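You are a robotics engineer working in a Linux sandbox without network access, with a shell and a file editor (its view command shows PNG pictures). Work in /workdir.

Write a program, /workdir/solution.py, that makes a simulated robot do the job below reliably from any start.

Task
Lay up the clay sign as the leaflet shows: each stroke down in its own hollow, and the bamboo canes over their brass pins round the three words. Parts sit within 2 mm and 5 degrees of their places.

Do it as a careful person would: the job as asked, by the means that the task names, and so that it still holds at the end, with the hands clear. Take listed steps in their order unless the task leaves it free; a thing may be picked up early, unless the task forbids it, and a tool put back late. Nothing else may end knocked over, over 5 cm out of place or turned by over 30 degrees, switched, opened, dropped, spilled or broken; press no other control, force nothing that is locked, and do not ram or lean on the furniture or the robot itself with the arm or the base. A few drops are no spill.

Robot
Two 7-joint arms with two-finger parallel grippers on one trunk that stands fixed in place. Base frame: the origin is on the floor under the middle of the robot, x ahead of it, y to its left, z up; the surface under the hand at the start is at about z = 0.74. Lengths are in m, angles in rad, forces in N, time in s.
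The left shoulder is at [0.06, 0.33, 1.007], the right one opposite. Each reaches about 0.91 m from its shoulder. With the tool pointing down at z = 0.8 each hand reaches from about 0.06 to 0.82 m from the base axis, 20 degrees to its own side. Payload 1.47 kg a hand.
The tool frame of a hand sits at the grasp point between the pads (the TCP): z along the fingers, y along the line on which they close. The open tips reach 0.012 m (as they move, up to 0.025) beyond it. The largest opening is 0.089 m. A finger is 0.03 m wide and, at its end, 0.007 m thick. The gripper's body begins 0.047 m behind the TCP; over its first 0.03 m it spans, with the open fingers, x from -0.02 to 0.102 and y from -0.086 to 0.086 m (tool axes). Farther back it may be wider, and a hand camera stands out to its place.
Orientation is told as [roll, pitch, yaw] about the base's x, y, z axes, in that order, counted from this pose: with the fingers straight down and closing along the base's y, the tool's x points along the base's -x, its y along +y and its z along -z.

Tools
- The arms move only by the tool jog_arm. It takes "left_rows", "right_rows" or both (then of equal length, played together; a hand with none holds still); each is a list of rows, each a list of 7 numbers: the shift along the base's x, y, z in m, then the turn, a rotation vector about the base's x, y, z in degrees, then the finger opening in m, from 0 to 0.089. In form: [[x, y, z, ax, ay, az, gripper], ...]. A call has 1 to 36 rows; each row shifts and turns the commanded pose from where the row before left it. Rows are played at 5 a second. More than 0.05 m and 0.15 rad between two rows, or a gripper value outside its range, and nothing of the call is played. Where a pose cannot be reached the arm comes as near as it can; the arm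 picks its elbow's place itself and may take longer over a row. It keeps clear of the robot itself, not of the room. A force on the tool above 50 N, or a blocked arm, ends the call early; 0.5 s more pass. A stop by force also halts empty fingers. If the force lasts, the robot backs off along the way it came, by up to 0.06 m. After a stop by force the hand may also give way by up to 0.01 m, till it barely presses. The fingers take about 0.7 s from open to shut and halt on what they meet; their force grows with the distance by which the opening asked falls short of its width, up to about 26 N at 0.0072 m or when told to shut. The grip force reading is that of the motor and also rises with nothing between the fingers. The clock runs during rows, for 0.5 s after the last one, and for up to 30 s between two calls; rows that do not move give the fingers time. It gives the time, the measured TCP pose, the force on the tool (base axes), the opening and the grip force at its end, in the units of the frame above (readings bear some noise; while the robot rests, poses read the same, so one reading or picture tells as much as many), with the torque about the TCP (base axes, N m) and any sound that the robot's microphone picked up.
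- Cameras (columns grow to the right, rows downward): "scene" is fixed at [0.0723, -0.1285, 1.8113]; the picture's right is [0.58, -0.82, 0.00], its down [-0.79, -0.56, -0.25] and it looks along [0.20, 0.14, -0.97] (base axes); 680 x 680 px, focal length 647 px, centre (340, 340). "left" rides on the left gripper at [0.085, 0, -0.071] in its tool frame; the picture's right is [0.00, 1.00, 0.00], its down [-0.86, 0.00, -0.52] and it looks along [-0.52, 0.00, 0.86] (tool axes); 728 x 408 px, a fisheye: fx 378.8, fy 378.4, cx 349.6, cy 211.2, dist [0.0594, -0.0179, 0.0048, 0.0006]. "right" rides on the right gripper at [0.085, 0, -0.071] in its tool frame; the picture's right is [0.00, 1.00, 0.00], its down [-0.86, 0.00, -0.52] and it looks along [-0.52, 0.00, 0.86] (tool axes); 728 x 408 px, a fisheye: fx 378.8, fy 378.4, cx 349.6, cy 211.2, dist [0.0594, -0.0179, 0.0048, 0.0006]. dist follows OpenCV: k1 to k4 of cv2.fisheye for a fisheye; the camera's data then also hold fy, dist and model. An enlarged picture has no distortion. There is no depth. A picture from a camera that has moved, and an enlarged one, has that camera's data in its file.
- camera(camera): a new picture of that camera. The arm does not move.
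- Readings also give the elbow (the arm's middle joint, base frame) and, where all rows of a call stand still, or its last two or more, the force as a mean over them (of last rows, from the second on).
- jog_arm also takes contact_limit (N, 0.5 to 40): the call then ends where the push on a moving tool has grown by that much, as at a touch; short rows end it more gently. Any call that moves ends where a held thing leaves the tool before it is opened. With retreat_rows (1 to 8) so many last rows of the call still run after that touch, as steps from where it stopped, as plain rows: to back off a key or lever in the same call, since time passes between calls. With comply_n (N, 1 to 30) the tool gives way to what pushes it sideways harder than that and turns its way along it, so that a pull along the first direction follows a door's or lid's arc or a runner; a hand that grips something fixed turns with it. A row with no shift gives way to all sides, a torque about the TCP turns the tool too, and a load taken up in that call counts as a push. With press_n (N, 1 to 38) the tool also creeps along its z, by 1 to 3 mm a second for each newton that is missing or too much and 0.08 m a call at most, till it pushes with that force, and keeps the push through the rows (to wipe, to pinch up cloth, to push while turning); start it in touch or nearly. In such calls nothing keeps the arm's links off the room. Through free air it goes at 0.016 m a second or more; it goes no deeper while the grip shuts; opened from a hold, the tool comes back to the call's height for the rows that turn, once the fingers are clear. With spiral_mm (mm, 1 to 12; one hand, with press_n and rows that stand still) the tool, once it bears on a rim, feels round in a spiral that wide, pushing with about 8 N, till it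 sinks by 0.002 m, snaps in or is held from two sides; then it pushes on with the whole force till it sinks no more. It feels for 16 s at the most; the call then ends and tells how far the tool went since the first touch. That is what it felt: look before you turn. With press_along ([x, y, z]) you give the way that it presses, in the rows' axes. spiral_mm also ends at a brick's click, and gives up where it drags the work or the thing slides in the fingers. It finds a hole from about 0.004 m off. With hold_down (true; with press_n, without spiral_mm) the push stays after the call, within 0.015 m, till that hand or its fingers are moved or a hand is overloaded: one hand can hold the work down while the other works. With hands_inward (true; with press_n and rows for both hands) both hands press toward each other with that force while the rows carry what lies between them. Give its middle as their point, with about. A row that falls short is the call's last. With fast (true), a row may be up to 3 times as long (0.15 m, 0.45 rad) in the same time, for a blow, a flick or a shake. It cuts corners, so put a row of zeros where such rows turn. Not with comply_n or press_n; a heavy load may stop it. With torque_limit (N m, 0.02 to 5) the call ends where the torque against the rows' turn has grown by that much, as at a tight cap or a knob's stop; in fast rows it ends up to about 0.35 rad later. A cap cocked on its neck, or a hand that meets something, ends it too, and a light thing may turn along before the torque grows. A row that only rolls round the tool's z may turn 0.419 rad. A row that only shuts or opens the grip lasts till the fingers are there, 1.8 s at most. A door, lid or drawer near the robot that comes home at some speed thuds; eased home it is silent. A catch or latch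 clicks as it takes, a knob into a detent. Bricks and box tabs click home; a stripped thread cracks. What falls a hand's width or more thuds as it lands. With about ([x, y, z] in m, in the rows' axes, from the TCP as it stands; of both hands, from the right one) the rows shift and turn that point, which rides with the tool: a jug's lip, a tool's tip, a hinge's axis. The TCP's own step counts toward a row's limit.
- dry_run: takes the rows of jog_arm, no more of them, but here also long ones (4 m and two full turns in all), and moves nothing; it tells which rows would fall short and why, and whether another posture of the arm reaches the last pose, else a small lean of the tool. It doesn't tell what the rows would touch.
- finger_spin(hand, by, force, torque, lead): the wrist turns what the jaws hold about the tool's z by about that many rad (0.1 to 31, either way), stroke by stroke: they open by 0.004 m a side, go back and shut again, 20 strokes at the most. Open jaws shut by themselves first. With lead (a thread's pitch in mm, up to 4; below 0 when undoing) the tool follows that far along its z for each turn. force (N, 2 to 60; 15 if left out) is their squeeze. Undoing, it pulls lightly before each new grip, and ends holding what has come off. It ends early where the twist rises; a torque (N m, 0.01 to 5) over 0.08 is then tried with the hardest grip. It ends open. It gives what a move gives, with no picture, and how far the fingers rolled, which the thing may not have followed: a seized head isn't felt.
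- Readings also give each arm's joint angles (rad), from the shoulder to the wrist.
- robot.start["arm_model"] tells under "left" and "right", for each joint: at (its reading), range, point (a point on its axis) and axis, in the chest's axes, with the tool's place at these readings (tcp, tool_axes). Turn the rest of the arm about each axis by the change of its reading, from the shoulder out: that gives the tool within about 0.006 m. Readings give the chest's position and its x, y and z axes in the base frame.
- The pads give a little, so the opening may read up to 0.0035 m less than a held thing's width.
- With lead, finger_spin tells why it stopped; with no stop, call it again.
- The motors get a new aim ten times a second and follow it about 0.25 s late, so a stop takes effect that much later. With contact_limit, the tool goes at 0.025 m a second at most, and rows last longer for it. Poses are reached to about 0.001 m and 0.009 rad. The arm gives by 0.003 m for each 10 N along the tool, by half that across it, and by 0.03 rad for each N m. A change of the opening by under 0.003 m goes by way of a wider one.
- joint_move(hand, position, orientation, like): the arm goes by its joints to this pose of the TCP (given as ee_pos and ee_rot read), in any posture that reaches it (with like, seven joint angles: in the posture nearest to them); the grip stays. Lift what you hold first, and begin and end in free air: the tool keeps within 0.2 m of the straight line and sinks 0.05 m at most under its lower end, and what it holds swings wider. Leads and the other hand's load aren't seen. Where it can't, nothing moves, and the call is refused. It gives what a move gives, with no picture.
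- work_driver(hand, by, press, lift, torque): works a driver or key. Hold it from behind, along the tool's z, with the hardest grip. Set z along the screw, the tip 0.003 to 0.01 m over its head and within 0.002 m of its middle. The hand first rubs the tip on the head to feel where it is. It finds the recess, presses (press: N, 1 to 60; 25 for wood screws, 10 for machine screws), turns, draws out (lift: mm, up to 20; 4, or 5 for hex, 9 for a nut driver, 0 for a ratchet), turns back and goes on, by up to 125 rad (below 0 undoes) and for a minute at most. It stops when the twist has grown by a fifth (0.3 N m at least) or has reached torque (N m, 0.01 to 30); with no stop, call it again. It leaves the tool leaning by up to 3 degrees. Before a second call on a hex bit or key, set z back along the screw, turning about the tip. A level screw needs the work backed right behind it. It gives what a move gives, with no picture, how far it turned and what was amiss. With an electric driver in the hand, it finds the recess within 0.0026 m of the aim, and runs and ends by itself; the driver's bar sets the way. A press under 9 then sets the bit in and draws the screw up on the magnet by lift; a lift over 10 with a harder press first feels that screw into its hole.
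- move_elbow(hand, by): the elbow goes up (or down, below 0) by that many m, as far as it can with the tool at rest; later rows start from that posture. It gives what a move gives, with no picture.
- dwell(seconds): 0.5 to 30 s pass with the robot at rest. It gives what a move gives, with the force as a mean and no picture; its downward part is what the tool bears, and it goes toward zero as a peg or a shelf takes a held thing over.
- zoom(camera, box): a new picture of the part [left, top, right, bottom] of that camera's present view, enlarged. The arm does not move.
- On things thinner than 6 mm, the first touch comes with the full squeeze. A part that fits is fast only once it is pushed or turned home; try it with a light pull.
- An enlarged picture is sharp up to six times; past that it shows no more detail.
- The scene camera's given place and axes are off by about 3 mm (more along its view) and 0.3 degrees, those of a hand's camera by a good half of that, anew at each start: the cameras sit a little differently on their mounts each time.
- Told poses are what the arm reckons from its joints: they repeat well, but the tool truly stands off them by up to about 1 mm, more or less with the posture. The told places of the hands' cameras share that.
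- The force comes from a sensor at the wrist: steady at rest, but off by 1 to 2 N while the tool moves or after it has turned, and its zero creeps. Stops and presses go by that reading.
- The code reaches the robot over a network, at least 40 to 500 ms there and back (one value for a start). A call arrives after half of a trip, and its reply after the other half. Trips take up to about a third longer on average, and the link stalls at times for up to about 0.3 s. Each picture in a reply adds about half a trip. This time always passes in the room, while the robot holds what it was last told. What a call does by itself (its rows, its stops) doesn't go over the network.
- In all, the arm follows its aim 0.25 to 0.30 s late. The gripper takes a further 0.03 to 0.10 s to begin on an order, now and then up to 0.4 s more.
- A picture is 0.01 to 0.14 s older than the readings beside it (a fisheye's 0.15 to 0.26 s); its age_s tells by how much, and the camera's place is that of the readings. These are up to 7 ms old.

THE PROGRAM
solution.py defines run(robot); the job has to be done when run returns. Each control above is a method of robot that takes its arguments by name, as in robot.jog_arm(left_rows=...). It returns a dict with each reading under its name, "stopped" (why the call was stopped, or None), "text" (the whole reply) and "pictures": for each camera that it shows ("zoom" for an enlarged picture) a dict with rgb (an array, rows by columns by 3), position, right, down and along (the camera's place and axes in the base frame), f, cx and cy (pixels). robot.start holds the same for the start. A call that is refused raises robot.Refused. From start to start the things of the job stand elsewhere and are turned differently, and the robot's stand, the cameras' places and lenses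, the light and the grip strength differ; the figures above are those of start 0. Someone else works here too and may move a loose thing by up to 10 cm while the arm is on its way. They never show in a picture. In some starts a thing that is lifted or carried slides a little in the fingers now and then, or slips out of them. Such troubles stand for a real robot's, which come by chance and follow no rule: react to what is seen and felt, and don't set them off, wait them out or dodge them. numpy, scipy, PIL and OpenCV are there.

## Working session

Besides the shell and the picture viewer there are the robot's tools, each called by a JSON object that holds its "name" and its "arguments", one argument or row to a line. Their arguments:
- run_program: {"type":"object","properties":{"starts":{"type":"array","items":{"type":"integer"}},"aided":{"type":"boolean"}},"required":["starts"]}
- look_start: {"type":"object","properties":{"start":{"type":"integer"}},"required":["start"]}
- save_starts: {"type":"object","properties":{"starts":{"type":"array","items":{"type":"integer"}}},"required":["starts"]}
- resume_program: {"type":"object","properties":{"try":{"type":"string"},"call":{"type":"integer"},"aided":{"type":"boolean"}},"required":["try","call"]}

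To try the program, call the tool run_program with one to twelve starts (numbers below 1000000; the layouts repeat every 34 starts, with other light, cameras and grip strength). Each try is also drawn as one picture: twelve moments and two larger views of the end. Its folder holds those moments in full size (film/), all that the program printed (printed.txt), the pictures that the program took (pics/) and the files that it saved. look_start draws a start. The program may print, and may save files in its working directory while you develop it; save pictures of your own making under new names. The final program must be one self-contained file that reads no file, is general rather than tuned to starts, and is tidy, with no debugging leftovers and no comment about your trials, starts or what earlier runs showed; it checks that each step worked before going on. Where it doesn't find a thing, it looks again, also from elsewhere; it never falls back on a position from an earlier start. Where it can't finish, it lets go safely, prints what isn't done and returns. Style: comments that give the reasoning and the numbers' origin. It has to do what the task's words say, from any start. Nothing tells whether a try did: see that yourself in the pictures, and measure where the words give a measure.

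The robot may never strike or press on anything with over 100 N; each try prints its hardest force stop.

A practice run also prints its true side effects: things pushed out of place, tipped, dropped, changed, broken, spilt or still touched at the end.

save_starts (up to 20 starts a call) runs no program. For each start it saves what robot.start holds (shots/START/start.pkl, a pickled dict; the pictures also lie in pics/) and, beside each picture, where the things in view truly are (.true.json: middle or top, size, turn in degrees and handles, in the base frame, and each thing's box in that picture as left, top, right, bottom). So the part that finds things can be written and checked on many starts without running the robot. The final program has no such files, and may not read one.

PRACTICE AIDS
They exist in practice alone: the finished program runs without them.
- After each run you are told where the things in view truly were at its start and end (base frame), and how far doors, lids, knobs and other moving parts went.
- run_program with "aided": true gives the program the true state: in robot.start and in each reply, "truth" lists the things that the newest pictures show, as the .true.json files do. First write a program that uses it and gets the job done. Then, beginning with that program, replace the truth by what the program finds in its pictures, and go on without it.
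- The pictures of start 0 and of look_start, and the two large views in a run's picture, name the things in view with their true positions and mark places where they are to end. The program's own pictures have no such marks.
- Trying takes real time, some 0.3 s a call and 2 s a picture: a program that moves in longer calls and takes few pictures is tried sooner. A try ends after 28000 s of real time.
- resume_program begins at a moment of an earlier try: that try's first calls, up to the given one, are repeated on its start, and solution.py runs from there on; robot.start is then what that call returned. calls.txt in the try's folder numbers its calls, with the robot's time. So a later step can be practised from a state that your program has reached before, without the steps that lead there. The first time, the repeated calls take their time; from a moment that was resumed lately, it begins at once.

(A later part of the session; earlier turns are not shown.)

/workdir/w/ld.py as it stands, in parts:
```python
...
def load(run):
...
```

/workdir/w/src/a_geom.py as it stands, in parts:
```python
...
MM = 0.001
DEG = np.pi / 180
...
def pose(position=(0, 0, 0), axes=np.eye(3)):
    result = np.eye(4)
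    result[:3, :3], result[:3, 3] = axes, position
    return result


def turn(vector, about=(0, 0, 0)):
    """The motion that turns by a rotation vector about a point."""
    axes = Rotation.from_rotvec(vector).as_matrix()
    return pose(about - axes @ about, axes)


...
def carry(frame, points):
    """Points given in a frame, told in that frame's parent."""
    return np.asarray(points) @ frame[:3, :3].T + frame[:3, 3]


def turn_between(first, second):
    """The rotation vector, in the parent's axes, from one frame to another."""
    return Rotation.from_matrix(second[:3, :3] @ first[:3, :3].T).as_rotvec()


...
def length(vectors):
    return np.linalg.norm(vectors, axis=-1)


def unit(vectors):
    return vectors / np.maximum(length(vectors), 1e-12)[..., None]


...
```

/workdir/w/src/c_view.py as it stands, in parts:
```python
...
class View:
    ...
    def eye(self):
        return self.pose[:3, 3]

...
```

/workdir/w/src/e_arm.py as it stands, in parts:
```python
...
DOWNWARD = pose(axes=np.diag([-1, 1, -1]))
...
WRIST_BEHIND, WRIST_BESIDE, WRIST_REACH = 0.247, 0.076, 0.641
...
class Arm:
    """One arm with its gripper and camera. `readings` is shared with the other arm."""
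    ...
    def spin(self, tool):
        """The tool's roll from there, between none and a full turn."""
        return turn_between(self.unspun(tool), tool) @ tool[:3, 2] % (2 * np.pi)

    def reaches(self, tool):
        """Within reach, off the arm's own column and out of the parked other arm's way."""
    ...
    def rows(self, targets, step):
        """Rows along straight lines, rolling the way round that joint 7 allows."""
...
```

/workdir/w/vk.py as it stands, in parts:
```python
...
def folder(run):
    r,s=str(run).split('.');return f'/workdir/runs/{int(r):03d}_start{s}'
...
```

View /workdir/start0/pics/000_scene.png

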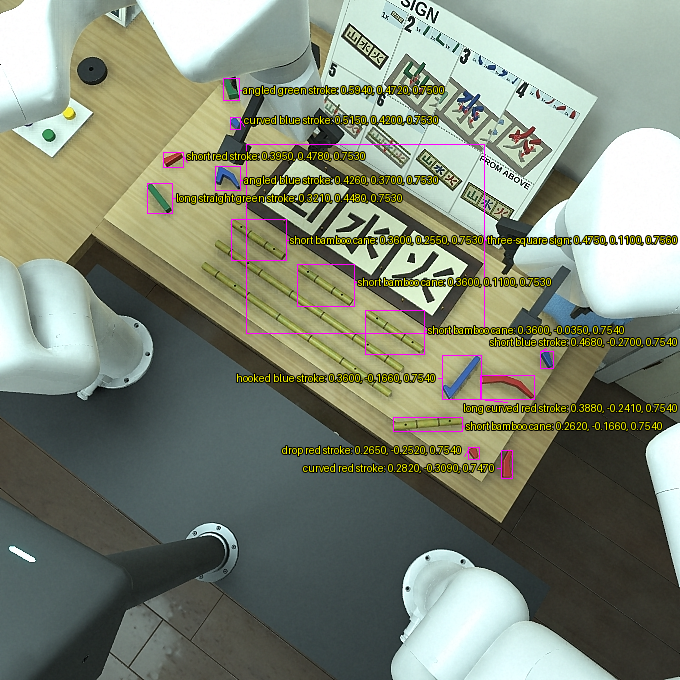

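```bash
cd /workdir/w; cat vk.py; cat t8.py; cat t10.py; cat core.py; ls /workdir/runs; cut -c1-190 /workdir/runs/009_start15/log.txt | head -120
```

```text
from core import *
import sys,pickle,json,os
def named(n): return n and [s for s in SHAPES if s.name==n][0]
def folder(run):
    r,s=str(run).split('.');return f'/workdir/runs/{int(r):03d}_start{s}'
def kept(run):
    d=folder(run)
    K=pickle.load(open(d+'/kept.pkl','rb'))
    J={}
    for f in glob.glob(d+'/pics/*.json'):
        if 'true' in f: continue
        j=json.load(open(f));J[(tuple(np.round(j['position'],4)),j['cx'],j['cy'],j.get('age_s'))]=f[:-4]+'png'
    def view(m):
        (pic,mount,wood,tool,width,n),screens=m
        f=J[(tuple(np.round(pic['position'],4)),pic['cx'],pic['cy'],pic['age_s'])]
        v=View(dict(pic,rgb=cv2.imread(f)[:,:,::-1]),mount,wood);v.screens=[Screen(p,Convex(P),d) for p,P,d in screens];v.tool=tool;v.n=n;v.width=width;v.file=f
        return v
    for k in K:
        k['shape']=named(k['shape']);k['n']=k['views'][-1][0][5];k['get']=lambda k=k:[view(m) for m in k['views']]
    return K
if __name__=='__main__':
    # vk.py ncols size  run:n|tag,... [full]
    ims=[];lab=[];size=int(sys.argv[2])
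    for a in sys.argv[3:]:
      if ':' not in a: continue
      run,sel=a.split(':');sel=sel.split(',')
      for k in kept(run):
        if str(k['n']) in sel or k['tag'] in sel:
            for v in k['get']():
                if k['shape']: ims.append(draw(v,k['shape'],k['prior' if 'prior' in sys.argv else 'pose'],size=size,crop='full' not in sys.argv))
                else: ims.append(cv2.resize(np.clip(v.rgb,0,255).astype(np.uint8),None,fx=size/728,fy=size/728,interpolation=cv2.INTER_AREA))
                lab.append(f"{run}:{v.n} {k['tag']}")
    mont(ims,int(sys.argv[1]),labels=lab)
from vk import *
T=pickle.load(open(folder(sys.argv[1])+'/track.pkl','rb'))
t0,t1=float(sys.argv[2]),float(sys.argv[3])
cmd={};last=0
for k,kw,r in T:
    if k!='jog_arm':
        if t0<=last<=t1: print('   ',k,list(r))
        continue
    last=r['time']
    side='left' if 'left_rows' in kw else 'right';rows=np.array(kw[side+'_rows'])
    meas=pose(r[side+'_ee_pos'],Rotation.from_euler('xyz',r[side+'_ee_rot']).as_matrix())
    if side not in cmd or r['stopped']: cmd[side]=meas.copy()
    else:
        for row in rows: cmd[side]=pose(row[:3])@turn(row[3:6]*DEG,cmd[side][:3,3])@cmd[side]
    if t0<=last<=t1: print(f"{last:.1f}",side[0],len(rows),kw.get('contact_limit',''),'S' if r['stopped'] else '','net',(rows[:,:3].sum(0)/MM).view(Shown),'at',show(meas),'lag',((meas-cmd[side])[:3,3]/MM).view(Shown),(turn_between(cmd[side],meas)/DEG).view(Shown),np.array(r[side+'_joint angles']).tolist() if 'q' in sys.argv else '')
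from vk import *
for run in ('9.5','9.15'):
  T=pickle.load(open(folder(run)+'/track.pkl','rb'));K=kept(run)
  tools={m[0][5]:(m[0][3],k['tag']) for k in K for m in k['views']}
  n=0;out=[]
  for k,kw,r in T:
    if k=='jog_arm': last=r;lkw=kw;fresh=True
    else:
        n+=1
        if n in tools and fresh:
            side=kw['camera'];meas=pose(last[side+'_ee_pos'],Rotation.from_euler('xyz',last[side+'_ee_rot']).as_matrix())@DOWNWARD
            rows=np.array(lkw.get(side+'_rows',[[0]*7]));still=int((abs(rows[:,:6]).sum(1)==0).sum())
            out.append((n,side,tools[n][1],still,(tools[n][0]-meas)[:3,3]/MM,show(inverse(meas)@tools[n][0]),round(last[side+'_ee_rot'][2]/DEG),rows[max(-still-1,-len(rows)),:3]/MM))
        fresh=False
  for o in out[5:75:3]: print(*o[:4],o[4].view(Shown),o[5].view(Shown),o[6],o[7].view(Shown))
import glob
for f in sorted(glob.glob('/workdir/w/src/*.py')): exec(compile(open(f).read(),f,'exec'))
exec(open('/workdir/w/devlog.py').read())
np.set_printoptions(suppress=True,linewidth=200,precision=2)
from ld import load,mont
def show(T): return np.r_[T[:3,3]*1000,Rotation.from_matrix(T[:3,:3]).as_euler('xyz',degrees=True)]
def draw(v,shape,frame,reach=0.5*MM,crop=True,size=500,wood=None):
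    im=np.clip(v.rgb,0,255).astype(np.uint8).copy()
    P,N,G=part_gaps(shape,frame,v,reach) if isinstance(shape,Shape) else rim_gaps(frame,v,reach)
    if not len(P): return cv2.resize(im,(size,size))
    u=v.project(P);um=v.project(P+N*np.nan_to_num(G)[:,None])
    c=(u.min(0)+u.max(0))/2;r=np.ptp(u,axis=0).max()/2*1.15+8
    if not crop: c=v.size/2;r=v.size.max()/2
    s=size/2/r;M=np.array([[s,0,size/2-s*c[0]],[0,s,size/2-s*c[1]]])
    im=cv2.warpAffine(im,M,(size,size),flags=cv2.INTER_CUBIC)
    for a,b,g in zip(u*s+M[:,2],um*s+M[:,2],G):
        cv2.circle(im,tuple(np.int32(a*16)),18,(255,0,255) if np.isnan(g) else (255,255,255),-1,cv2.LINE_AA,4)
        if np.isfinite(g): cv2.circle(im,tuple(np.int32(b*16)),14,(255,140,0),-1,cv2.LINE_AA,4)
    return im
def wood_of(pic):
    rgb=pic['rgb'].reshape(-1,3).astype(float);m=(rgb[:,0]>rgb[:,2]*1.15)&(rgb[:,1]>70)
    w=np.median(rgb[m],0);return w/w[1]
def centre_of(v,z):
    d=v.pose[:3,:3]@np.r_[(v.size/2-v.centre)/v.focal,1];return v.eye+d*(z-v.eye[2])/d[2]
003_start0
004_start15
005_start15
006_start24
007_start24
008_start15
009_start15
009_start5
2 mount left [1.4 2.5 1.2] 1.0 0.09742095661237486 0.006017598921167716 0.0396
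2 sign [474.4 109.8 752.7 0 0 -90]
4 mount right [0.2 0.3 2.3] 1.0 0.12255089187775947 0.006579393462756241 0.04
12 leaflet [ 117. -218.  220.]
18 doubt bamboo [180.6 445.5 750.4] (0.8, 'short cane', 0.27, 12) (0.71, 'short cane', 0.24, 95) #21
18 lacks ['short green stroke', 'curved blue stroke', 'long red stroke', 'short cane'] #21
29 lacks ['long red stroke', 'short cane'] #24
39 forgets short blue stroke [237.7 -109.1 748.1 -1.7 0.8 -80.2]
39 lacks [] #28
39 ===== angled green stroke try 0
50 inspect 0.89 roll0 free 4.3/0.2 flat 4.1  [359.3 356.2 753.1 0 0 105.4] err [-0.1 -0.7 0.1] tilt 0 #30
50 plan left w10.7 c0.27 spin81 [10.1 -9.2 23.2 0 0 -179.5]
56 closed 10.8 of 10.7 [-0.4 0.6 -0.8 0.4 0.2 -0.1]
64 posture left [1.8 -0.4 -1.7 2.5 -0.6 0.7 -0.9] [440.7 243.6 811.2 0.1 0.2 90.6] spin 257
64 sight s0.99/156 p0.99/70 1.5 1.5 moved [-0.3 -0.1 0 0 0 -0.6] off [0.2 -3.2 27.3 -0.2 0 0.8] #31
70 settle [1.1 0.7 0.3] 
70 sight s0.98/119 p1.00/69 1.3 1.2 moved [0.1 0.1 0 0 0 -0.1] off [-0.3 -0.2 8.3 -0.1 0 0] #32
73 insert short -0.2 [0.5 0.3 0.2 0.1 -0.2 0]
78 in place? angled green stroke p0.99/91 gap 0.4 #33
78 ===== long green stroke try 0
83 inspect 0.96 roll2 free 1.9/179.4 flat 2.0  [404.8 420.7 752.7 0 0 170.4] err [-0.2 0.7 -0.3] tilt 0 #35
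83 plan left w10.9 c0.18 spin294 [0 0 23.2 0 0 -90]
89 closed 11.2 of 10.9 [0.2 -0.1 0.7 0.1 0 0.1]
95 posture left [2.2 -0.4 -2 2.3 -0.5 0.7 0.6] [486.2 237.1 811.3 0.4 -0.1 179.9] spin 168
95 sight s0.99/182 p0.98/51 1.8 1.0 moved [-0.2 0.1 0 0 0 0.1] off [-1.2 1.3 28.6 -0.2 -0.5 -0.1] #36
97 settle [0.2] 
97 sight s0.99/139 p1.00/38 0.8 0.6 moved [0.2 0 0 0 0 0] off [0.1 0 8.7 -0.1 0.2 -0.1] #37
100 insert short 0.6 [0.3 0.4 -0.6 0.3 0 0.1]
105 in place? long green stroke p0.96/52 gap 0.2 #38
105 ===== short green stroke try 0
110 inspect 0.95 roll2 free 2.1/179.7 flat 2.3  [472.5 403.8 753.3 0 0 -91.9] err [-0.5 -0.2 0.3] tilt 0 #40
110 plan left w10.9 c0.34 spin192 [0 5.9 23.2 0 0 -90]
117 closed 10.8 of 10.9 [-0.2 -0.3 0.3 -0.3 0 0]
121 sight s0.98/227 p1.00/48 1.3 0.8 moved [0.1 0.1 0 0 0 -0.1] off [0.3 -0.2 29.8 -0.2 0.2 0.5] #41
124 settle [0.3] 
124 sight s0.96/138 p0.96/50 2.2 0.6 moved [0 0.1 0 0 0 -0.3] off [0.2 0 8.1 0 -0.2 0.1] #42
126 insert short -0.1 [0.6 0.2 0.1 -0.1 0 -0.1]
131 in place? short green stroke p1.00/54 gap 0.3 #43
131 ===== angled blue stroke try 0
138 inspect 0.00 roll0 free 36.0/0.6 flat 36.0  [279.4 488.2 745.1 0 0 -141.1]  #45
138 !!! angled blue stroke: it isn't where it was; looking again
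146 lacks [] #47
146 ===== angled blue stroke try 1
155 inspect 0.81 roll0 free 7.0/0.5 flat 7.2  [311.2 426.1 753.2 0 0 -133.6] err [-0.7 1 0.2] tilt 0 #49
155 plan left w29.7 c1.20 spin264 [-3.9 3 22.9 0 0 -110]
161 closed 29.9 of 29.7 [-0.4 0.1 0.2 0 -0.1 0.2]
166 sight s0.94/234 p0.77/132 6.8 6.5 moved [-0.1 0.2 0 0 0 -0.4] off [-3.2 -1.9 31.8 0.2 0 0.6] #50
173 settle [0.6 0.4 0.4] 
173 sight s0.95/195 p0.57/140 9.7 10.6 moved [0.3 0.1 0 0 0 0.5] off [0.4 0 8.4 0 -0.1 -0.6] #51
175 settle [0.1] 
175 sight s0.95/195 p0.56/140 10.3 9.2 moved [0 0 0 0 0 0] off [0.2 0 8.1 0 -0.1 0.1] #52
178 insert short 0.0 [0.7 0.3 0 0 0.1 -0.1]
182 in place? angled blue stroke p0.83/72 gap 0.2 #53
182 ===== hooked blue stroke try 0
188 [349.2 -126.2 821.3 179.6 0.3 46.9] [322.9 -196.5 819.1 179.5 0.3 70.3] [ 3.1 -1.3 -1.6  1.8 -1.3  1.4  2.6]
188 !!! hooked blue stroke: the left arm fell short; looking again
195 lacks [] #55
195 ===== hooked blue stroke try 1
208 inspect 0.96 roll0 free 1.9/1.2 flat 3.8  [394.2 -233 754 0 1.2 -19.4] err [-0.1 -0.6 0.1] tilt 0 #57
208 plan left w10.1 c1.17 spin54 [1 43.4 23.2 0 0 -90.4]
216 closed 10.4 of 10.1 [0.3 -0.3 0.4 0 0 -0.1]
220 sight s0.95/201 p0.88/41 4.2 4.5 moved [0.4 -0.1 0 0 0 0.7] off [1 0.4 30 -0.2 0.3 -0.5] #58
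227 settle [0.8 0.6 0.5] 
227 sight s0.97/118 p0.93/40 7.6 2.7 SLID moved [-2 -0.4 2.2 0 1.7 0.3] off [0.4 -1.7 6 1.6 -0.4 -0.1] #59
231 settle [0.9 0.2] 
231 sight s0.95/123 p0.86/42 7.8 3.4 SLID moved [-0.5 -0.1 0.4 0 -0.4 -0.1] off [-0.4 -0.5 8.2 -0.2 -0.2 0.2] #60
237 settle [0.8 0.6 0.5] 
237 sight s0.93/124 p0.93/41 2.0 2.5 moved [0 0 0 0 0 0.2] off [0.1 0 8.6 -0.2 -0.3 -0.1] #61
240 insert short 3.3 [-0.3 0.3 -3.3 0.1 -0.2 0.2]
240 sight s0.92/109 p0.88/41 3.5 2.2 moved [-0.1 0.1 0 0 0 -0.1] off [0.5 -0.5 3.8 -0.4 0.1 -0.1] #62
246 settle [0.7 0.8 0.4] 
246 sight s0.94/127 p0.98/41 1.9 1.7 moved [0 0 0 0 0 0.2] off [0.3 -0.2 8.5 0 -0.3 0] #63
248 insert short 3.2 [0 0.3 -3.2 -0.2 -0.2 0.1]
266 spiral short -1.6 [0.9 -5.3 1.6 0.1 1 -1.4] tool's z of: [4.189, -3.316]
the left tool went since the first touch: [0.0001, 0.0055, -0.005]
chest position: [0.0001, -0.0001, 1.007]
chest axes: [[1.0, 0.0, 0.0], [0.0, 1.0, 0.0], [0.0, 0.0, 1.0]]
272 in place? hooked blue stroke p0.73/78 gap 0.7 #64
272 ===== curved blue stroke try 0
279 inspect 0.91 roll0 free 3.3/0.7 flat 3.6  [614.6 390.2 747.3 0 0 51.9] err [-0.5 0.1 0.3] tilt 0 #66
279 plan left w13.4 c1.80 spin162 [22.2 -14.4 23.2 0 0 153]
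286 closed 14.0 of 13.4 [0.6 -0.9 -0.1 0 -0.1 0.1]
293 sight s0.88/215 p0.84/19 4.1 6.0 moved [-0.4 -0.1 0 0 0 -0.7] off [0.2 -1.9 30.3 -0.2 -0.4 1] #67
297 settle [1.1 0.3] 
297 sight s0.89/161 p0.27/37 26.4 19.5 moved [3.5 0.3 0 0 0 1.1] off [2.8 -2.2 8.7 -0.3 -0.1 -1.5] #68
297 !!! curved blue stroke: it has shifted in the fingers; looking again
299 set down at [480 376 752.2 0 0 -89.4]
309 ===== curved blue stroke try 1
314 inspect 0.83 roll0 free 6.1/2.5 flat 5.8  [481.1 378.8 752.9 0 0 -87.9] err [0.5 0.8 -0.1] tilt 0 #70
314 plan left w13.4 c1.07 spin311 [4.5 -3.1 23.2 0 0 142.9]
320 closed 14.0 of 13.4 [0.4 -0.3 -0.3 -0.2 0.2 0.1]
325 sight s0.95/229 p0.65/43 10.3 10.8 moved [-0.1 0 0 0 0 0.6] off [0.2 0.2 30 0.3 0.1 -0.2] #71
335 settle [0.4 0.7 1.  0.7 0.3] 
335 sight s0.90/166 p0.53/51 11.1 11.7 moved [-0.2 0 0 0 0 -0.1] off [0.3 0.4 7.5 -0.1 0 0.5] #72
341 settle [0.4 0.5 0.4] 
341 sight s0.92/170 p0.61/49 11.0 10.9 moved [0 0 0 0 0 0] off [0 0.3 8.4 -0.1 -0.1 -0.1] #73
344 insert short -0.0 [-0.5 0 0 0 0.1 0.1]
349 in place? curved blue stroke p0.87/60 gap 0.5 #74
349 ===== short blue stroke try 0
360 inspect 0.92 roll0 free 3.1/0.7 flat 3.4  [244.6 -107.1 753.8 0 0 -79.2] err [-0.5 0.1 -0.2] tilt 0 #76
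360 plan right w12.3 c1.04 spin259 [5.4 4.2 23.2 0 0 -130.6]
367 closed 13.0 of 12.3 [0.6 0.5 -0.3 0.2 0.1 0.1]
371 sight s1.00/232 p0.82/28 11.8 5.4 SLID moved [-2.5 -0.2 2.6 0 0 -0.2] off [-0.2 -0.9 26.2 0 -0.3 0.5] #77
380 settle [1.2 0.7 0.8 0.3] 
380 sight s0.98/163 p0.72/43 9.1 7.9 moved [-0.5 -0.1 0 0 0 -0.2] off [0.4 -0.7 8.4 0.3 -0.3 0.2] #78
384 settle [1.2 0.4] 
384 sight s0.98/168 p0.67/46 8.9 7.6 moved [2 0.1 0 0 0 -0.2] off [2.7 1.1 9.2 -0.2 -0.1 0.3] #79
393 settle [1.2 0.6 0.4 0.6 1.1] 
393 sight s0.97/168 p0.66/44 9.1 7.4 moved [0 0.1 0 0 0 -0.1] off [0.2 -0.9 8.8 -0.1 0.2 0.3] #80
403 settle [1.1 0.9 0.4 1.4 1. ] 
403 sight s0.96/166 p0.70/43 9.7 8.0 moved [0 0 0 0 0 -0.3] off [0.4 0.3 9.1 -0.1 0 0.1] #81
406 insert short 1.2 [-0.5 -2 -1.2 0 0 0]
411 in place? short blue stroke p0.47/36 gap 4.0 #82
411 !!! short blue stroke: it doesn't lie right; looking again
415 lacks [] #84
415 ===== short blue stroke try 1
426 inspect 0.79 roll0 free 5.9/13.7 flat 18.6  [503.5 87.6 763.1 9.4 -10 -89.8] err [-0.5 0.8 0.1] tilt 13 #86
426 plan left w12.3 c1.20 spin196 [8 7.3 23.2 0 0 -130.6]
433 closed 13.0 of 12.3 [0.1 0 -0.2 0.2 -0.3 0.1]
436 sight s0.96/240 p0.72/36 6.2 4.5 moved [-0.2 0 0 0 0 -1.5] off [0.9 -0.4 29.3 0.1 -0.1 2] #87
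```

```bash
cd /workdir/w; python vk.py 3 520 9.15:58,59,67,68,77,78 && echo ok; cut -c1-190 /workdir/runs/009_start15/log.txt | sed -n 120,260p | grep -v settle
```

```text
ok
436 sight s0.96/240 p0.72/36 6.2 4.5 moved [-0.2 0 0 0 0 -1.5] off [0.9 -0.4 29.3 0.1 -0.1 2] #87
438 sight s0.94/158 p0.73/41 9.2 9.1 moved [-0.1 -0.3 0 0 0 -0.5] off [-0.3 0.1 8.5 -0.1 0.1 0.2] #88
441 insert short 4.1 [0.5 -0.8 -4.1 0.1 -0.1 -0.3]
441 sight s0.93/143 p0.72/46 7.7 8.2 moved [-0.2 -0.1 0 0 0 0] off [-0.4 0.2 4.3 -0.1 0.1 0.2] #89
443 sight s0.94/156 p0.77/43 7.5 7.0 moved [0 0 0 0 0 0] off [0.4 -0.2 8.3 0.1 0.2 0.1] #90
445 insert short 3.8 [-0.3 0 -3.8 0.4 -0.1 0]
457 STOPPED left stopped in row 2 (left hand): the force on the tool passed its limit at 50 N (the readings are from after the stop); the commanded pose is now the mea
457 spiral short 0.8 [4.4 5.3 -0.8 0 0.2 -0.1] 0]]
stops so far: 1, the hardest at 50 N
stopped in row 2 (left hand): the force on the tool passed its limit at 50 N (the readings are from after the stop); the commanded pose is now the measured one
462 !!! short blue stroke: it doesn't lie right; looking again
467 forgets short cane [260.6 -287 750.1 7.4 -1.4 -138.2]
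467 lacks [] #93
467 ===== short blue stroke try 2
482 inspect 0.88 roll1 free 3.5/87.9 flat 4.1  [499.6 80.8 757.7 90 34.6 -42.9] err [-3.6 0 -2.2] tilt 0 #95
482 plan right w14.0 c0.42 spin265 [-5.5 22.8 0 90 0 -145.4]
503 inspect 0.84 roll1 free 3.9/176.9 flat 4.8  [501.7 80.9 760.8 0 0 -88.8] err [-1.4 0.1 0.8] tilt 0 #97
503 plan right w12.3 c1.04 spin277 [4.7 4.9 23.2 0 0 -145.4]
511 inspect 0.84 roll0 free 5.7/1.5 flat 6.1  [501.6 80.7 761.6 0 0 -88.7] err [-1.5 0 1.6] tilt 0 #99
511 plan right w12.3 c1.04 spin276 [4.7 4.9 23.2 0 0 -145.4]
519 closed 13.0 of 12.3 [0.4 -0.5 -0.2 0.1 0 -0.3]
522 sight s0.95/216 p0.48/33 10.1 11.3 moved [-0.1 0 0 0 0 -0.2] off [0.1 1.1 29.4 0 0 -0.1] #100
522 !!! short blue stroke: it has shifted in the fingers; looking again
523 set down at [336 -128 752.8 0 0 -88.7]
533 ===== short blue stroke try 3
538 inspect 0.79 roll2 free 6.6/178.2 flat 8.2  [335.9 -128 754.3 1.4 1.2 -90] err [-0.1 0.3 0.3] tilt 0 #102
538 plan right w12.3 c1.20 spin255 [8 7.3 23.2 0 0 -130.6]
544 closed 13.3 of 12.3 [0.8 -0.5 -0.7 -0.1 0 -0.2]
548 sight s1.00/251 p0.68/41 10.8 9.5 moved [-0.7 0.1 0 0 0 -1.4] off [0.3 -1 29.9 0.1 -0.1 1.3] #103
558 sight s0.98/158 p0.75/40 10.3 10.0 moved [-0.2 -0.3 0 0 0 -0.3] off [1 -1 8.7 -0.1 0 0] #104
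564 sight s0.99/158 p0.71/41 10.1 8.4 moved [0 -0.1 0 0 0 0.1] off [1.1 0 8.6 0.2 -0.3 -0.3] #105
569 sight s0.99/157 p0.60/40 11.1 9.3 moved [0 -0.1 0 0 0 0.1] off [0.8 -0.1 9 -0.3 -0.1 -0.3] #106
578 sight s0.97/154 p0.72/40 9.5 7.6 moved [0 0 0 0 0 0.3] off [0.1 -0.3 8.7 0 0 -0.3] #107
581 insert short -0.2 [-0.6 -0.9 0.2 0.2 0 -0.1]
586 in place? short blue stroke p0.87/38 gap 0.5 #108
586 ===== long red stroke try 0
592 inspect 0.00 roll0 free 36.0/1.1 flat 36.0  [449.5 -232.2 752.7 0 0 178] err [-23.4 3.2 -1.3] tilt 0 #110
592 !!! long red stroke: it isn't where it was; looking again
596 lacks [] #114
596 ===== long red stroke try 1
603 inspect 0.98 roll0 free 1.2/0.6 flat 1.4  [472.4 -236.1 754.1 0 0 179.7] err [-0.5 -0.5 0.1] tilt 0 #116
603 plan right w11.7 c0.96 spin280 [8.2 33.6 23.2 0 0 -90.9]
610 closed 11.9 of 11.7 [-0.1 0.2 -0.4 0 -0.2 0.2]
615 sight s0.94/181 p0.95/40 1.8 2.3 moved [-0.2 0.4 0 0 0 -0.8] off [2.4 0.9 30 0.2 0 0.5] #117
620 sight s0.95/122 p0.95/40 2.2 2.9 moved [0 0 0 0 0 0] off [1.1 0.4 8.4 -0.2 -0.2 0.3] #118
626 sight s0.98/115 p0.95/40 2.1 2.0 moved [0 0 0 0 0 0] off [0.5 -0.3 8.7 -0.2 -0.1 0] #119
628 insert short -0.6 [0 -0.7 0.6 -0.1 -0.1 0]
633 in place? long red stroke p0.93/82 gap 0.2 #120
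633 ===== curved red stroke try 0
645 inspect 0.95 roll0 free 2.0/0.4 flat 2.1  [432 -135.6 754.2 0 0 57.1] err [-0.4 -0.6 0.2] tilt 0 #122
645 plan left w12.9 c0.75 spin109 [-2.3 1.3 23.2 0 0 142.3]
651 closed 13.3 of 12.9 [-0.7 0 -0.3 0.4 0.2 0.4]
658 sight s0.93/165 p0.90/63 3.2 2.0 moved [0.3 0 0 0 0 0] off [1.8 -2 29.9 0 0 0.5] #123
660 sight s0.90/115 p0.78/64 6.5 5.9 moved [-0.1 0.1 0 0 0 -0.4] off [-0.3 0.1 8.3 0 0.1 0.1] #124
663 insert short -0.1 [-0.4 0.2 0.1 0 -0.1 0]
668 in place? curved red stroke p0.90/62 gap 0.6 #125
668 ===== short red stroke try 0
675 inspect 1.00 roll2 free 0.6/179.5 flat 0.8  [250.2 349.1 753.5 0 0 -143.1] err [0 0.8 0.5] tilt 0 #127
675 plan left w12.4 c0.98 spin272 [4 3.4 23.2 0 0 -124.8]
682 closed 13.0 of 12.4 [0.1 -0.3 -0.8 0.1 0.3 -0.5]
687 sight s0.86/151 p0.91/66 2.0 2.1 moved [0 0.1 0 0 0 -0.8] off [-0.4 0.4 29.8 -0.1 -0.3 0.8] #128
694 sight s0.82/80 p0.72/68 8.9 9.3 moved [-0.1 0 0 0 0 -0.3] off [0 -0.4 8.3 0.2 0 0.4] #129
696 sight s0.81/79 p0.68/69 11.3 10.9 moved [0 0 0 0 0 0] off [-0.2 0.1 8.6 0.1 -0.1 -0.2] #130
698 insert short 0.2 [0.6 -0.4 -0.2 0.2 -0.3 -0.3]
703 in place? short red stroke p0.95/57 gap 0.3 #131
703 ===== drop red stroke try 0
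711 inspect 0.96 roll2 free 2.6/179.3 flat 2.6  [277.1 -181.5 754.6 0 0 -140.7] err [0.7 0.7 0.6] tilt 0 #133
711 plan left w17.2 c1.00 spin231 [-8.3 -2.5 23.2 0 0 -156.4]
718 closed 17.6 of 17.2 [0.7 0.1 0 -0.1 0.3 -0.1]
722 sight s0.94/160 p1.00/81 0.5 0.5 moved [0.2 0.1 0 0 0 -0.1] off [-0.5 -0.3 29.5 -0.2 0.3 -0.2] #134
725 sight s0.93/123 p0.99/81 0.9 0.8 moved [-0.1 0 0 0 0 0] off [-0.2 -0.1 8.3 0.1 -0.1 0.3] #135
728 insert short 0.2 [0.1 -0.5 -0.2 0.1 0.1 0.3]
732 in place? drop red stroke p0.91/66 gap 0.7 #136
732 ===== short cane try 0
738 inspect 0.82 roll0 free 4.7/0.1 flat 4.9  [360.9 250.3 752.5 0 0 -89.9] err [-0.1 1.3 -0.5] tilt 0 #138
738 plan left w12.0 c0.20 spin255 [0 0 21.2 0 0 -180]
744 closed 12.2 of 12.0 [0.1 -0.5 -0.5 0.4 0 0]
750 sight s1.00/46 p0.82/146 5.7 4.9 moved [-0.3 0 0 0 0 0.1] off [0 -0.1 29.7 -0.2 0.1 0.2] #139
752 no sign 0.9333333333333333 30 #140
766 sign [479.2 105.4 754.6 0 0 -88.6]
772 sight s0.93/46 p0.75/145 7.2 4.8 moved [-0.1 0 0 0 0 0] off [-0.8 -2 32.6 -0.2 0.1 -0.2] #144
775 sight s0.72/32 p0.67/145 10.3 7.2 moved [0.1 0 0 0 0 0] off [0 0 14.3 -0.2 0.2 -0.1] #145
778 insert short 1.2 [0.3 0 -1.2 -0.1 -0.1 0.2]
783 in place? short cane p0.90/153 gap 1.3 #146
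783 ===== short cane try 0
792 inspect 0.88 roll0 free 3.8/1.6 flat 3.9  [360.6 106 752.6 0 0 -90.2] err [-0.4 1 -0.4] tilt 0 #148
792 plan left w12.0 c0.80 spin230 [33.3 0 21.2 0 0 -180]
800 closed 12.2 of 12.0 [0.3 -0.3 0.6 -0.2 -0.1 -0.3]
806 sight s0.93/102 p0.71/99 8.6 6.0 moved [0.3 -0.2 0 0 0 0.3] off [0.3 0.3 28.9 0.1 0.1 -0.3] #149
812 sight s0.90/86 p0.69/98 10.5 7.9 moved [0.1 0 0 0 0 0] off [-0.2 -0.1 14.5 -0.1 0 0.2] #150
815 insert short 2.4 [-0.9 0.4 -2.4 0 0.1 -0.2]
820 in place? short cane p0.90/139 gap 0.8 #151
820 ===== short cane try 0
827 inspect 0.90 roll0 free 3.2/0.8 flat 3.3  [363 -36.8 753 0 0 -88.4] err [0 1.2 -1] tilt 0 #153
827 plan left w12.0 c0.20 spin218 [0 0 21.2 0 0 -180]
834 closed 11.9 of 12.0 [0.3 0.4 -0.1 0.1 0.1 0]
839 sight s0.90/163 p0.73/146 7.1 4.3 moved [0.3 0 0 0 0 0.1] off [0.3 -1.2 28.9 -0.4 0.2 -0.3] #154
847 sight s0.84/123 p0.68/147 9.0 5.6 moved [0 -0.1 0 0 0 0] off [0.1 0.2 14.5 0.3 -0.1 0.4] #155
849 sight s0.82/118 p0.76/147 7.9 5.1 moved [0.1 0 0 0 0 0] off [-0.2 -0.4 15.2 -0.3 0 0] #156
853 insert short 1.8 [0.3 -0.6 -1.8 -0.1 0 0.1]
858 in place? short cane p0.90/149 gap 0.7 #157
858 ===== short cane try 0
862 posture left [2.1 0.8 -2.6 2.6 0.4 1.3 0.4] [321 430.2 986.9 -0.4 0.1 -114.4] spin 135
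868 inspect 0.85 roll0 free 4.3/3.0 flat 5.4  [276.5 -296 753.5 -3 0 42] err [0.5 -2 -0.5] tilt 0 #159
868 plan right w12.0 c0.20 spin153 [0 0 21.2 0 0 -180]
875 closed 12.2 of 12.0 [-0.1 -0.6 -0.5 0.3 0 0.1]
880 sight s0.85/91 p0.87/151 4.7 4.4 moved [0.2 0 0 0 0 -0.1] off [-1 -0.3 29.4 -0.2 0.1 0] #160
884 sight s0.87/68 p0.81/151 6.0 5.7 moved [0 0 0 0 0 0] off [0.4 -1 15.1 -0.2 0.1 0.1] #161
892 sight s0.92/73 p0.82/147 6.0 5.1 moved [0 0 0 0 0 0] off [-0.1 -1.2 14.7 0 0.2 0] #162
894 sight s0.86/71 p0.81/147 6.0 5.4 moved [0 0 0 0 0 0] off [-0.2 -0.7 15 0 0.2 0] #163
898 insert short 1.3 [0.1 -1.6 -1.3 -0.1 0.4 0]
902 in place? short cane p0.89/246 gap 0.3 #164
902 ===== long cane try 0
910 inspect 0.94 roll2 free 2.2/173.8 flat 11.6  [315.6 113.1 750.6 -173.8 0 -89.9]  #166
910 plan left w14.0 c4.20 spin69 [0 -24.1 -7.4 110 0 0]
919 STOPPED left stopped in row 14 (left hand): the force on the tool passed its limit at 50 N (the readings are from after the stop); the commanded pose is now the me
919 [376.6 66.7 791.9 -118.8 1.1 90.2] [379.2 53.2 780.5 -116.2 0 90.1] [ 2.9 -1.1 -2.3  1.5 -0.1  1.7  2.3]
919 !!! long cane: stopped in row 14 (left hand): the force on the tool passed its limit at 50 N (the readings are from after the stop); the commanded pose is now the measured one; looking a
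925 forgets long cane [236.3 123.1 753.9 -0.2 -0.3 -89.6]
925 doubt bamboo [199.   97.7 753.5] #168
925 lacks ['long cane'] #168
```

View /workdir/w/m.png

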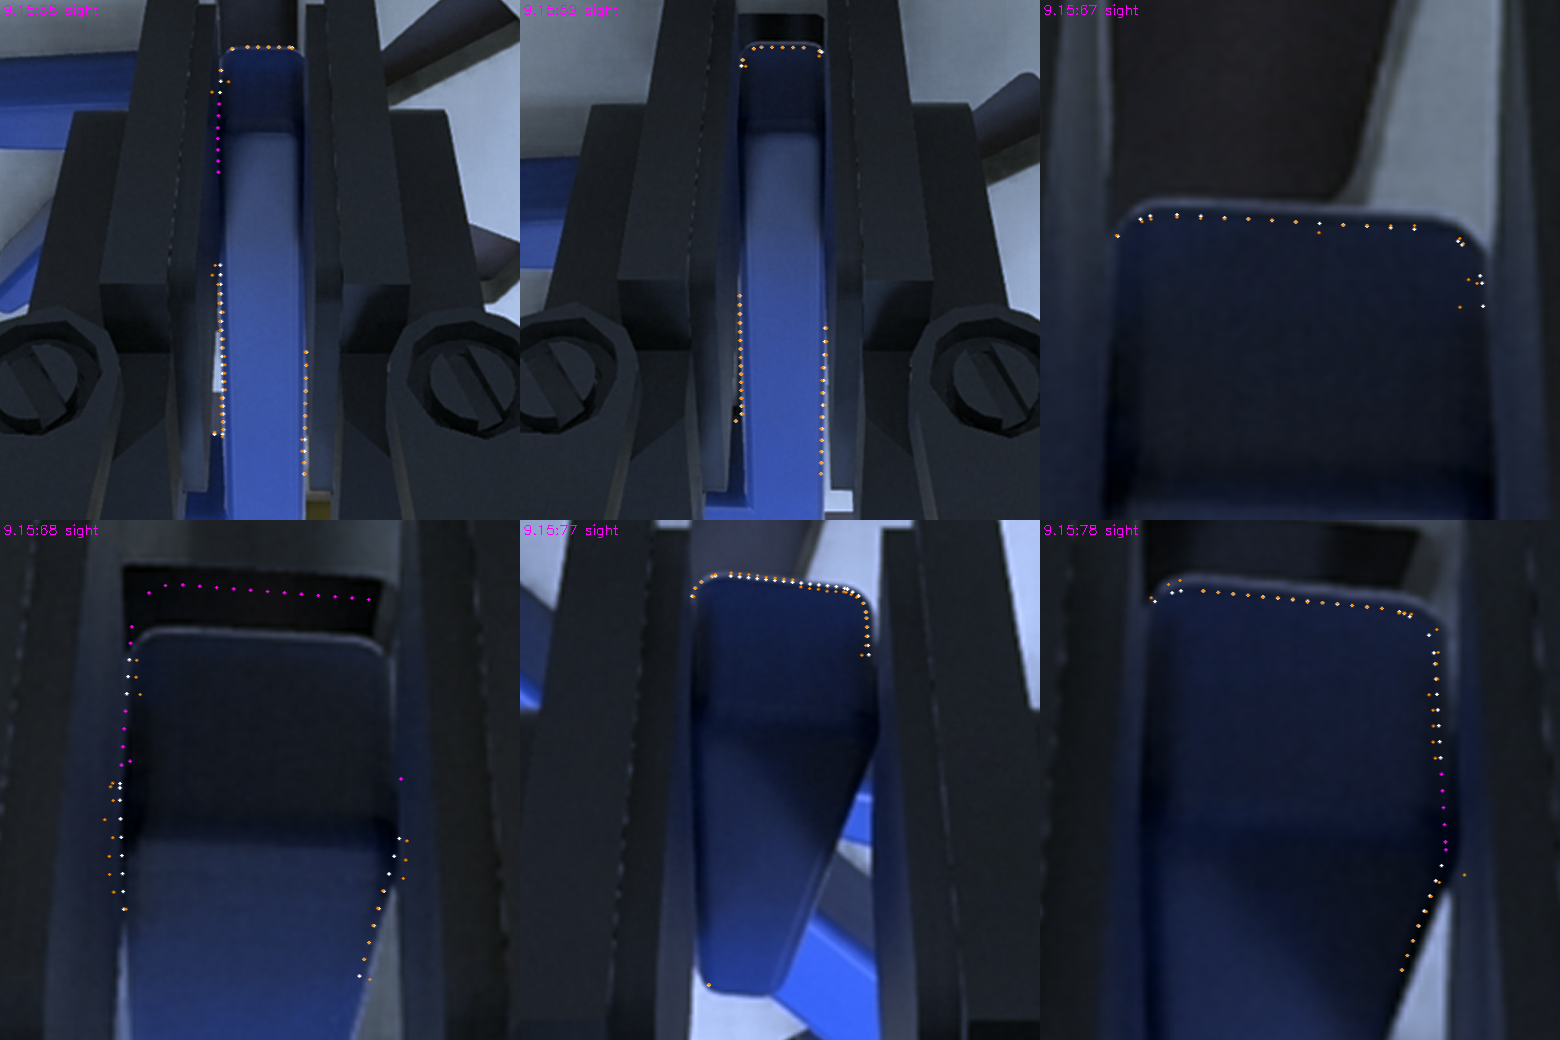

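```bash
cd /workdir/w; cat > kin.py <<'E'
from vk import *
st=pickle.load(open('/workdir/shots/15/start.pkl','rb'))
def fk(side,q):
    m=st['arm_model'][side];T=np.eye(4);J=[]
    for p,a,at,x in zip(m['point'],m['axis'],m['at'],q):
        J.append((carry(T,p),T[:3,:3]@a));T=T@turn(unit(np.array(a,float))*(x-at),np.array(p))
    tool=T@pose(m['tcp'],Rotation.from_matrix(np.array(m['tool_axes']).T).as_matrix())
    Jm=np.array([np.r_[np.cross(a,tool[:3,3]-p),a] for p,a in J]).T
    return pose(st['chest position'])@tool,Jm
def follow(side,q,rows,W=np.ones(7),pull=0,rest=None):
    q=np.array(q,float);cmd=fk(side,q)[0]
    for row in rows:
      for h in range(2):
        cmd=pose(row[:3]/2)@turn(row[3:6]*DEG/2,cmd[:3,3])@cmd
        for i in range(2):
            T,J=fk(side,q);e=np.r_[(cmd-T)[:3,3],turn_between(T,cmd)]
            P=W[:,None]*np.linalg.pinv(J*W);q=q+P@e
            if pull and not i: q=q+pull*(np.eye(7)-P@J)@(rest-q)
    return q
if __name__=='__main__':
  print(st['arm_model']['left']['range'],st['arm_model']['left']['axis'],st['arm_model']['right']['axis'])
  T=pickle.load(open(folder('9.15')+'/track.pkl','rb'));prev=None;n=0
  for k,kw,r in T:
    if k!='jog_arm': continue
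    side='left' if 'left_rows' in kw else 'right';rows=np.array(kw[side+'_rows'])
    if prev and not r['stopped'] and abs(rows[:,:3]).sum()>0.15 and n<22:
        q0=np.array(prev[side+'_joint angles']);q1=np.array(r[side+'_joint angles']);n+=1
        print(side[0],len(rows),q0,q1,follow(side,q0,rows)-q1)
    prev=r
E
python kin.py
```

```text
[[-3.05433, 3.05433], [-2.02458, 2.05949], [-3.05433, 3.05433], [-0.05236, 3.15905], [-3.05433, 3.05433], [-1.65806, 3.10669], [-3.05433, 3.05433]] [[0.0, 0.0, -1.0], [0.9952, 0.0977, 0.0], [0.0576, -0.5866, -0.8078], [0.6039, 0.6648, -0.4397], [-0.7193, 0.6922, 0.0588], [0.6934, 0.7205, 0.0006], [-0.0008, -0.0001, 1.0]] [[0.0, 0.0, 1.0], [-0.7098, 0.7044, 0.0], [-0.1859, -0.1874, 0.9645], [-0.6183, 0.7852, 0.0333], [0.765, 0.611, -0.2036], [-0.6241, 0.7813, -0.0001], [0.0008, 0.0005, -1.0]]
r 18 [ 0.79 -0.27 -0.13  2.04 -0.04  1.36 -2.47] [ 0.04 -0.74 -0.33  2.58 -0.23  1.29 -1.35] [ 0.    0.01  0.   -0.01  0.    0.    0.  ]
l 8 [ 1.47 -0.63 -0.84  2.09 -0.46  1.51 -2.37] [ 1.71 -0.18 -1.08  1.68 -0.16  1.54 -2.5 ] [ 0.03 -0.01 -0.02  0.   -0.01  0.    0.01]
l 16 [ 1.16 -0.36 -0.42  1.93 -0.15  1.55  0.76] [ 0.68 -0.12 -1.03  1.67 -0.11  1.54  1.23] [-0.01  0.    0.01 -0.    0.   -0.   -0.  ]
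l 10 [ 0.68 -0.12 -1.03  1.67 -0.11  1.54  1.23] [ 0.43 -0.87 -0.6   2.55 -0.46  1.39  1.62] [ 0.    0.    0.   -0.    0.   -0.   -0.01]
r 24 [ 0.04 -0.74 -0.33  2.58 -0.23  1.29 -1.35] [-0.34 -0.21  0.35  1.81  0.07  1.52  1.58] [-0.02 -0.    0.02 -0.    0.    0.01 -0.01]
r 11 [-0.34 -0.21  0.35  1.81  0.07  1.52  1.58] [-0.51 -0.7   0.12  2.58  0.08  1.26  1.49] [ 0.02  0.01 -0.02 -0.   -0.01 -0.    0.01]
l 10 [ 0.43 -0.87 -0.6   2.55 -0.46  1.38  1.62] [ 0.74  0.   -0.82  2.52 -0.01  0.61  1.77] [ 0.04  0.   -0.04 -0.    0.01 -0.   -0.  ]
l 29 [ 0.58 -0.36 -0.76  2.78 -0.4   0.67  2.02] [ 1.84 -0.42 -1.65  2.49 -0.65  0.73 -0.86] [ 0.02  0.08 -0.02  0.    0.11 -0.04 -0.08]
l 9 [ 1.24 -0.61 -1.13  2.74 -0.76  0.85 -0.83] [ 0.75 -0.87 -1.31  2.74 -1.03  1.03 -1.45] [ 0.01  0.   -0.   -0.    0.    0.    0.  ]
l 17 [ 1.17 -0.73 -1.45  2.57 -0.95  0.95 -1.3 ] [ 2.23 -0.35 -2.02  2.34 -0.49  0.71  0.57] [ 0.01  0.01 -0.    0.    0.   -0.    0.01]
l 9 [ 2.34 -0.3  -1.92  2.35 -0.43  0.74  0.73] [ 1.49 -0.28 -1.52  2.52 -0.39  0.67  0.25] [ 0.02  0.02 -0.01 -0.    0.02 -0.   -0.02]
l 10 [ 1.68 -0.34 -1.86  2.37 -0.5   0.73  0.15] [ 2.25 -0.35 -1.95  2.36 -0.52  0.72  0.69] [-0.    0.   -0.    0.01  0.01 -0.01 -0.01]
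l 16 [ 2.4  -0.33 -1.89  2.35 -0.47  0.74  0.84] [ 0.09 -1.29 -1.15  3.03 -1.13  1.34 -1.25] [ 0.  0. -0. -0. -0. -0. -0.]
l 25 [ 0.57 -1.06 -1.25  2.82 -1.11  1.19 -1.  ] [ 0.03 -0.64 -0.52  2.08 -0.3   1.64  1.15] [ 0.01 -0.01 -0.    0.   -0.01  0.    0.01]
l 25 [ 0.03 -0.64 -0.52  2.08 -0.3   1.64  1.15] [ 0.28 -1.23 -1.03  3.09 -1.01  1.27 -0.88] [-0.01  0.01  0.01  0.    0.01 -0.01 -0.01]
l 13 [ 0.71 -0.91 -1.2   2.83 -1.01  1.06 -0.74] [ 2.5  -0.43 -2.05  2.25 -0.57  0.77  0.48] [ 0.02  0.01 -0.02 -0.    0.03 -0.   -0.03]
l 16 [ 2.59 -0.37 -1.97  2.29 -0.5   0.77  0.63] [ 3.06 -1.27 -1.62  1.84 -1.3   1.43  2.56] [ 0.64  0.6  -0.86 -0.14  0.8  -0.5   0.09]
l 19 [ 3.06 -1.27 -1.62  1.84 -1.3   1.43  2.56] [ 1.26 -1.58 -0.81  2.45 -0.95  2.04  2.65] [ 0.   -0.    0.    0.    0.   -0.    0.01]
r 11 [-0.51 -0.7   0.12  2.58  0.08  1.26  1.49] [-0.27 -0.61  0.47  2.08  0.27  1.62  1.71] [-0.  0.  0. -0. -0.  0.  0.]
r 11 [-0.27 -0.61  0.47  2.08  0.27  1.62  1.71] [-0.51 -0.7   0.12  2.58  0.08  1.26  1.5 ] [ 0.  0. -0. -0.  0.  0. -0.]
l 21 [ 1.26 -1.58 -0.81  2.45 -0.95  2.04  2.65] [ 1.06  0.85 -0.27  1.23  0.2   1.04  2.02] [ 2.34 -2.17 -1.5  -0.07 -1.51  0.44  0.58]
l 13 [ 1.16  0.72 -0.24  1.46  0.2   1.01  2.09] [ 0.6   0.34 -0.15  2.08  0.07  0.73  0.4 ] [ 0.02  0.   -0.02  0.    0.02 -0.01 -0.01]
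```

```bash
cd /workdir/w; cat > t11.py <<'E'
from kin import *
arm=Arm(None,'left',dict(st))
rng=np.random.default_rng(0);lim=np.array(st['arm_model']['left']['range'])
def ik(tool,q):
    for i in range(30):
        T,J=fk('left',q);e=np.r_[(tool-T)[:3,3],turn_between(T,tool)];d=np.linalg.pinv(J)@e;q=q+d*min(1,.3/(abs(d).max()+1e-9))
    return q
def planar(tool):
    d=carry(tool,-WRIST_BEHIND*Z)-arm.shoulder
    return ik(tool,np.array([-np.arctan2(d[1],d[0]),0,0,2,0,1,np.pi-arm.spin(tool)]))
def target(kind,sx,sy):
    while 1:
        p=(sx+rng.uniform(-.04,.04),sy+rng.uniform(-.19,.19),.81) if kind else (sx+rng.uniform(-.25,.2),sy+rng.uniform(-.3,.42),.81)
        t=pose(p)@turn(rng.uniform(0,7)*Z)@DOWNWARD
        if arm.reaches(t) and abs(arm.spin(t)-np.pi)<140*DEG: return t
for policy in ('B.5','B.8','B1.2','both.8'):
    bad=np.zeros(7);n=0;dev=[];sink=[];rng=np.random.default_rng(0)
    for ep in range(8):
        sx,sy=rng.uniform(.47,.67),rng.uniform(0,.2);q=np.array(st['left_joint angles'])
        for k in range(20):
            arm.tool=fk('left',q)[0];t=target(k%2,sx,sy)
            if (k%2==0 or policy[0]=='b') and abs(q[2])>float(policy.lstrip('Both b')):
                q2=planar(arm.tool);D=np.array([(fk('left',q+(q2-q)*s)[0]-arm.tool)[:3,3] for s in (.25,.5,.75)]);dev.append(length(D).max());sink.append([D[:,2].min(),D[:,0].max()]);q=q2
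            q=follow('left',q,arm.rows([t],.04));n+=1
            out=(q<lim[:,0])|(q>lim[:,1]);bad+=out
            if out.any(): q=planar(t)
    print(policy,n,bad,len(dev),np.percentile(dev,[50,90,100])/MM,np.min(sink,0)[0]/MM,np.max(sink,0)[1]/MM)
E
time python t11.py
```

```text
B.5 160 [0. 0. 0. 0. 0. 0. 0.] 17 [32.07 32.07 33.68] -28.807439758895992 -2.712228091800273
B.8 160 [0. 0. 0. 0. 0. 0. 0.] 8 [32.07 32.07 32.07] 20.807573627678487 -7.60335574381954
B1.2 160 [1. 0. 0. 0. 0. 0. 0.] 4 [106.61 205.45 247.67] -82.4354180566158 43.37890671493527
both.8 160 [0. 0. 0. 0. 0. 0. 0.] 11 [32.07 36.93 46.85] -39.3788229674632 -7.60335574381954
real	0m36.537s
user	0m33.547s
sys	0m0.093s
```

```bash
cd /workdir/w; cat > t12.py <<'E'
import pickle,glob,numpy as np
np.set_printoptions(suppress=True,precision=2,linewidth=200)
Q=[];P=[]
for f in glob.glob('/workdir/shots/*/start.pkl'):
    s=pickle.load(open(f,'rb'));Q+=[s['left_joint angles'],s['right_joint angles']];P+=[s['left_ee_pos']+s['right_ee_pos']+s['chest position']]
Q=np.array(Q);print(len(Q));print(np.percentile(Q,[0,10,50,90,100],axis=0));print(np.percentile(P,[0,50,100],axis=0))
E
python t12.py
cat > /workdir/solution.py <<'E'
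import numpy as np
def run(robot):
    def say(tag, r):
        print(tag, r['time'], r['left_joint angles'], r['right_joint angles'], r['left_ee_pos'], r['right_ee_pos'], r.get('stopped'))
    say('start', robot.start)
    r = robot.move_elbow(hand='left', by=0.1); say('elbow', r); print(r['text'][:200], '...', r['text'][-200:])
    r = robot.move_elbow(hand='left', by=0.1); say('elbow', r)
    q = r['right_joint angles']
    r = robot.joint_move(hand='right', position=r['right_ee_pos'], orientation=r['right_ee_rot'], like=[q[0] + q[2], q[1], 0, q[3], 0, q[5], q[6]]); say('joint', r)
    r = robot.jog_arm(left_rows=[[0.02, 0, 0, 0, 0, 0, 0.08]] * 2, right_rows=[[0.02, 0, 0, 0, 0, 0, 0.08]] * 2); say('jog', r)
E
```

```text
76
[[-0.92 -0.91 -1.42  1.68 -0.79  1.16 -2.8 ]
 [ 0.47 -0.63 -0.88  1.91 -0.45  1.21 -2.71]
 [ 0.9  -0.37 -0.33  2.07 -0.11  1.37 -2.58]
 [ 1.45 -0.04  0.1   2.16  0.    1.55 -2.42]
 [ 1.94  0.33  0.77  2.26  0.31  1.68  2.9 ]]
[[ 0.37  0.16  0.98  0.37 -0.22  0.99 -0.   -0.    1.01]
 [ 0.42  0.23  1.06  0.43 -0.12  1.04  0.    0.    1.01]
 [ 0.59  0.38  1.09  0.5  -0.03  1.09  0.    0.    1.01]]
```

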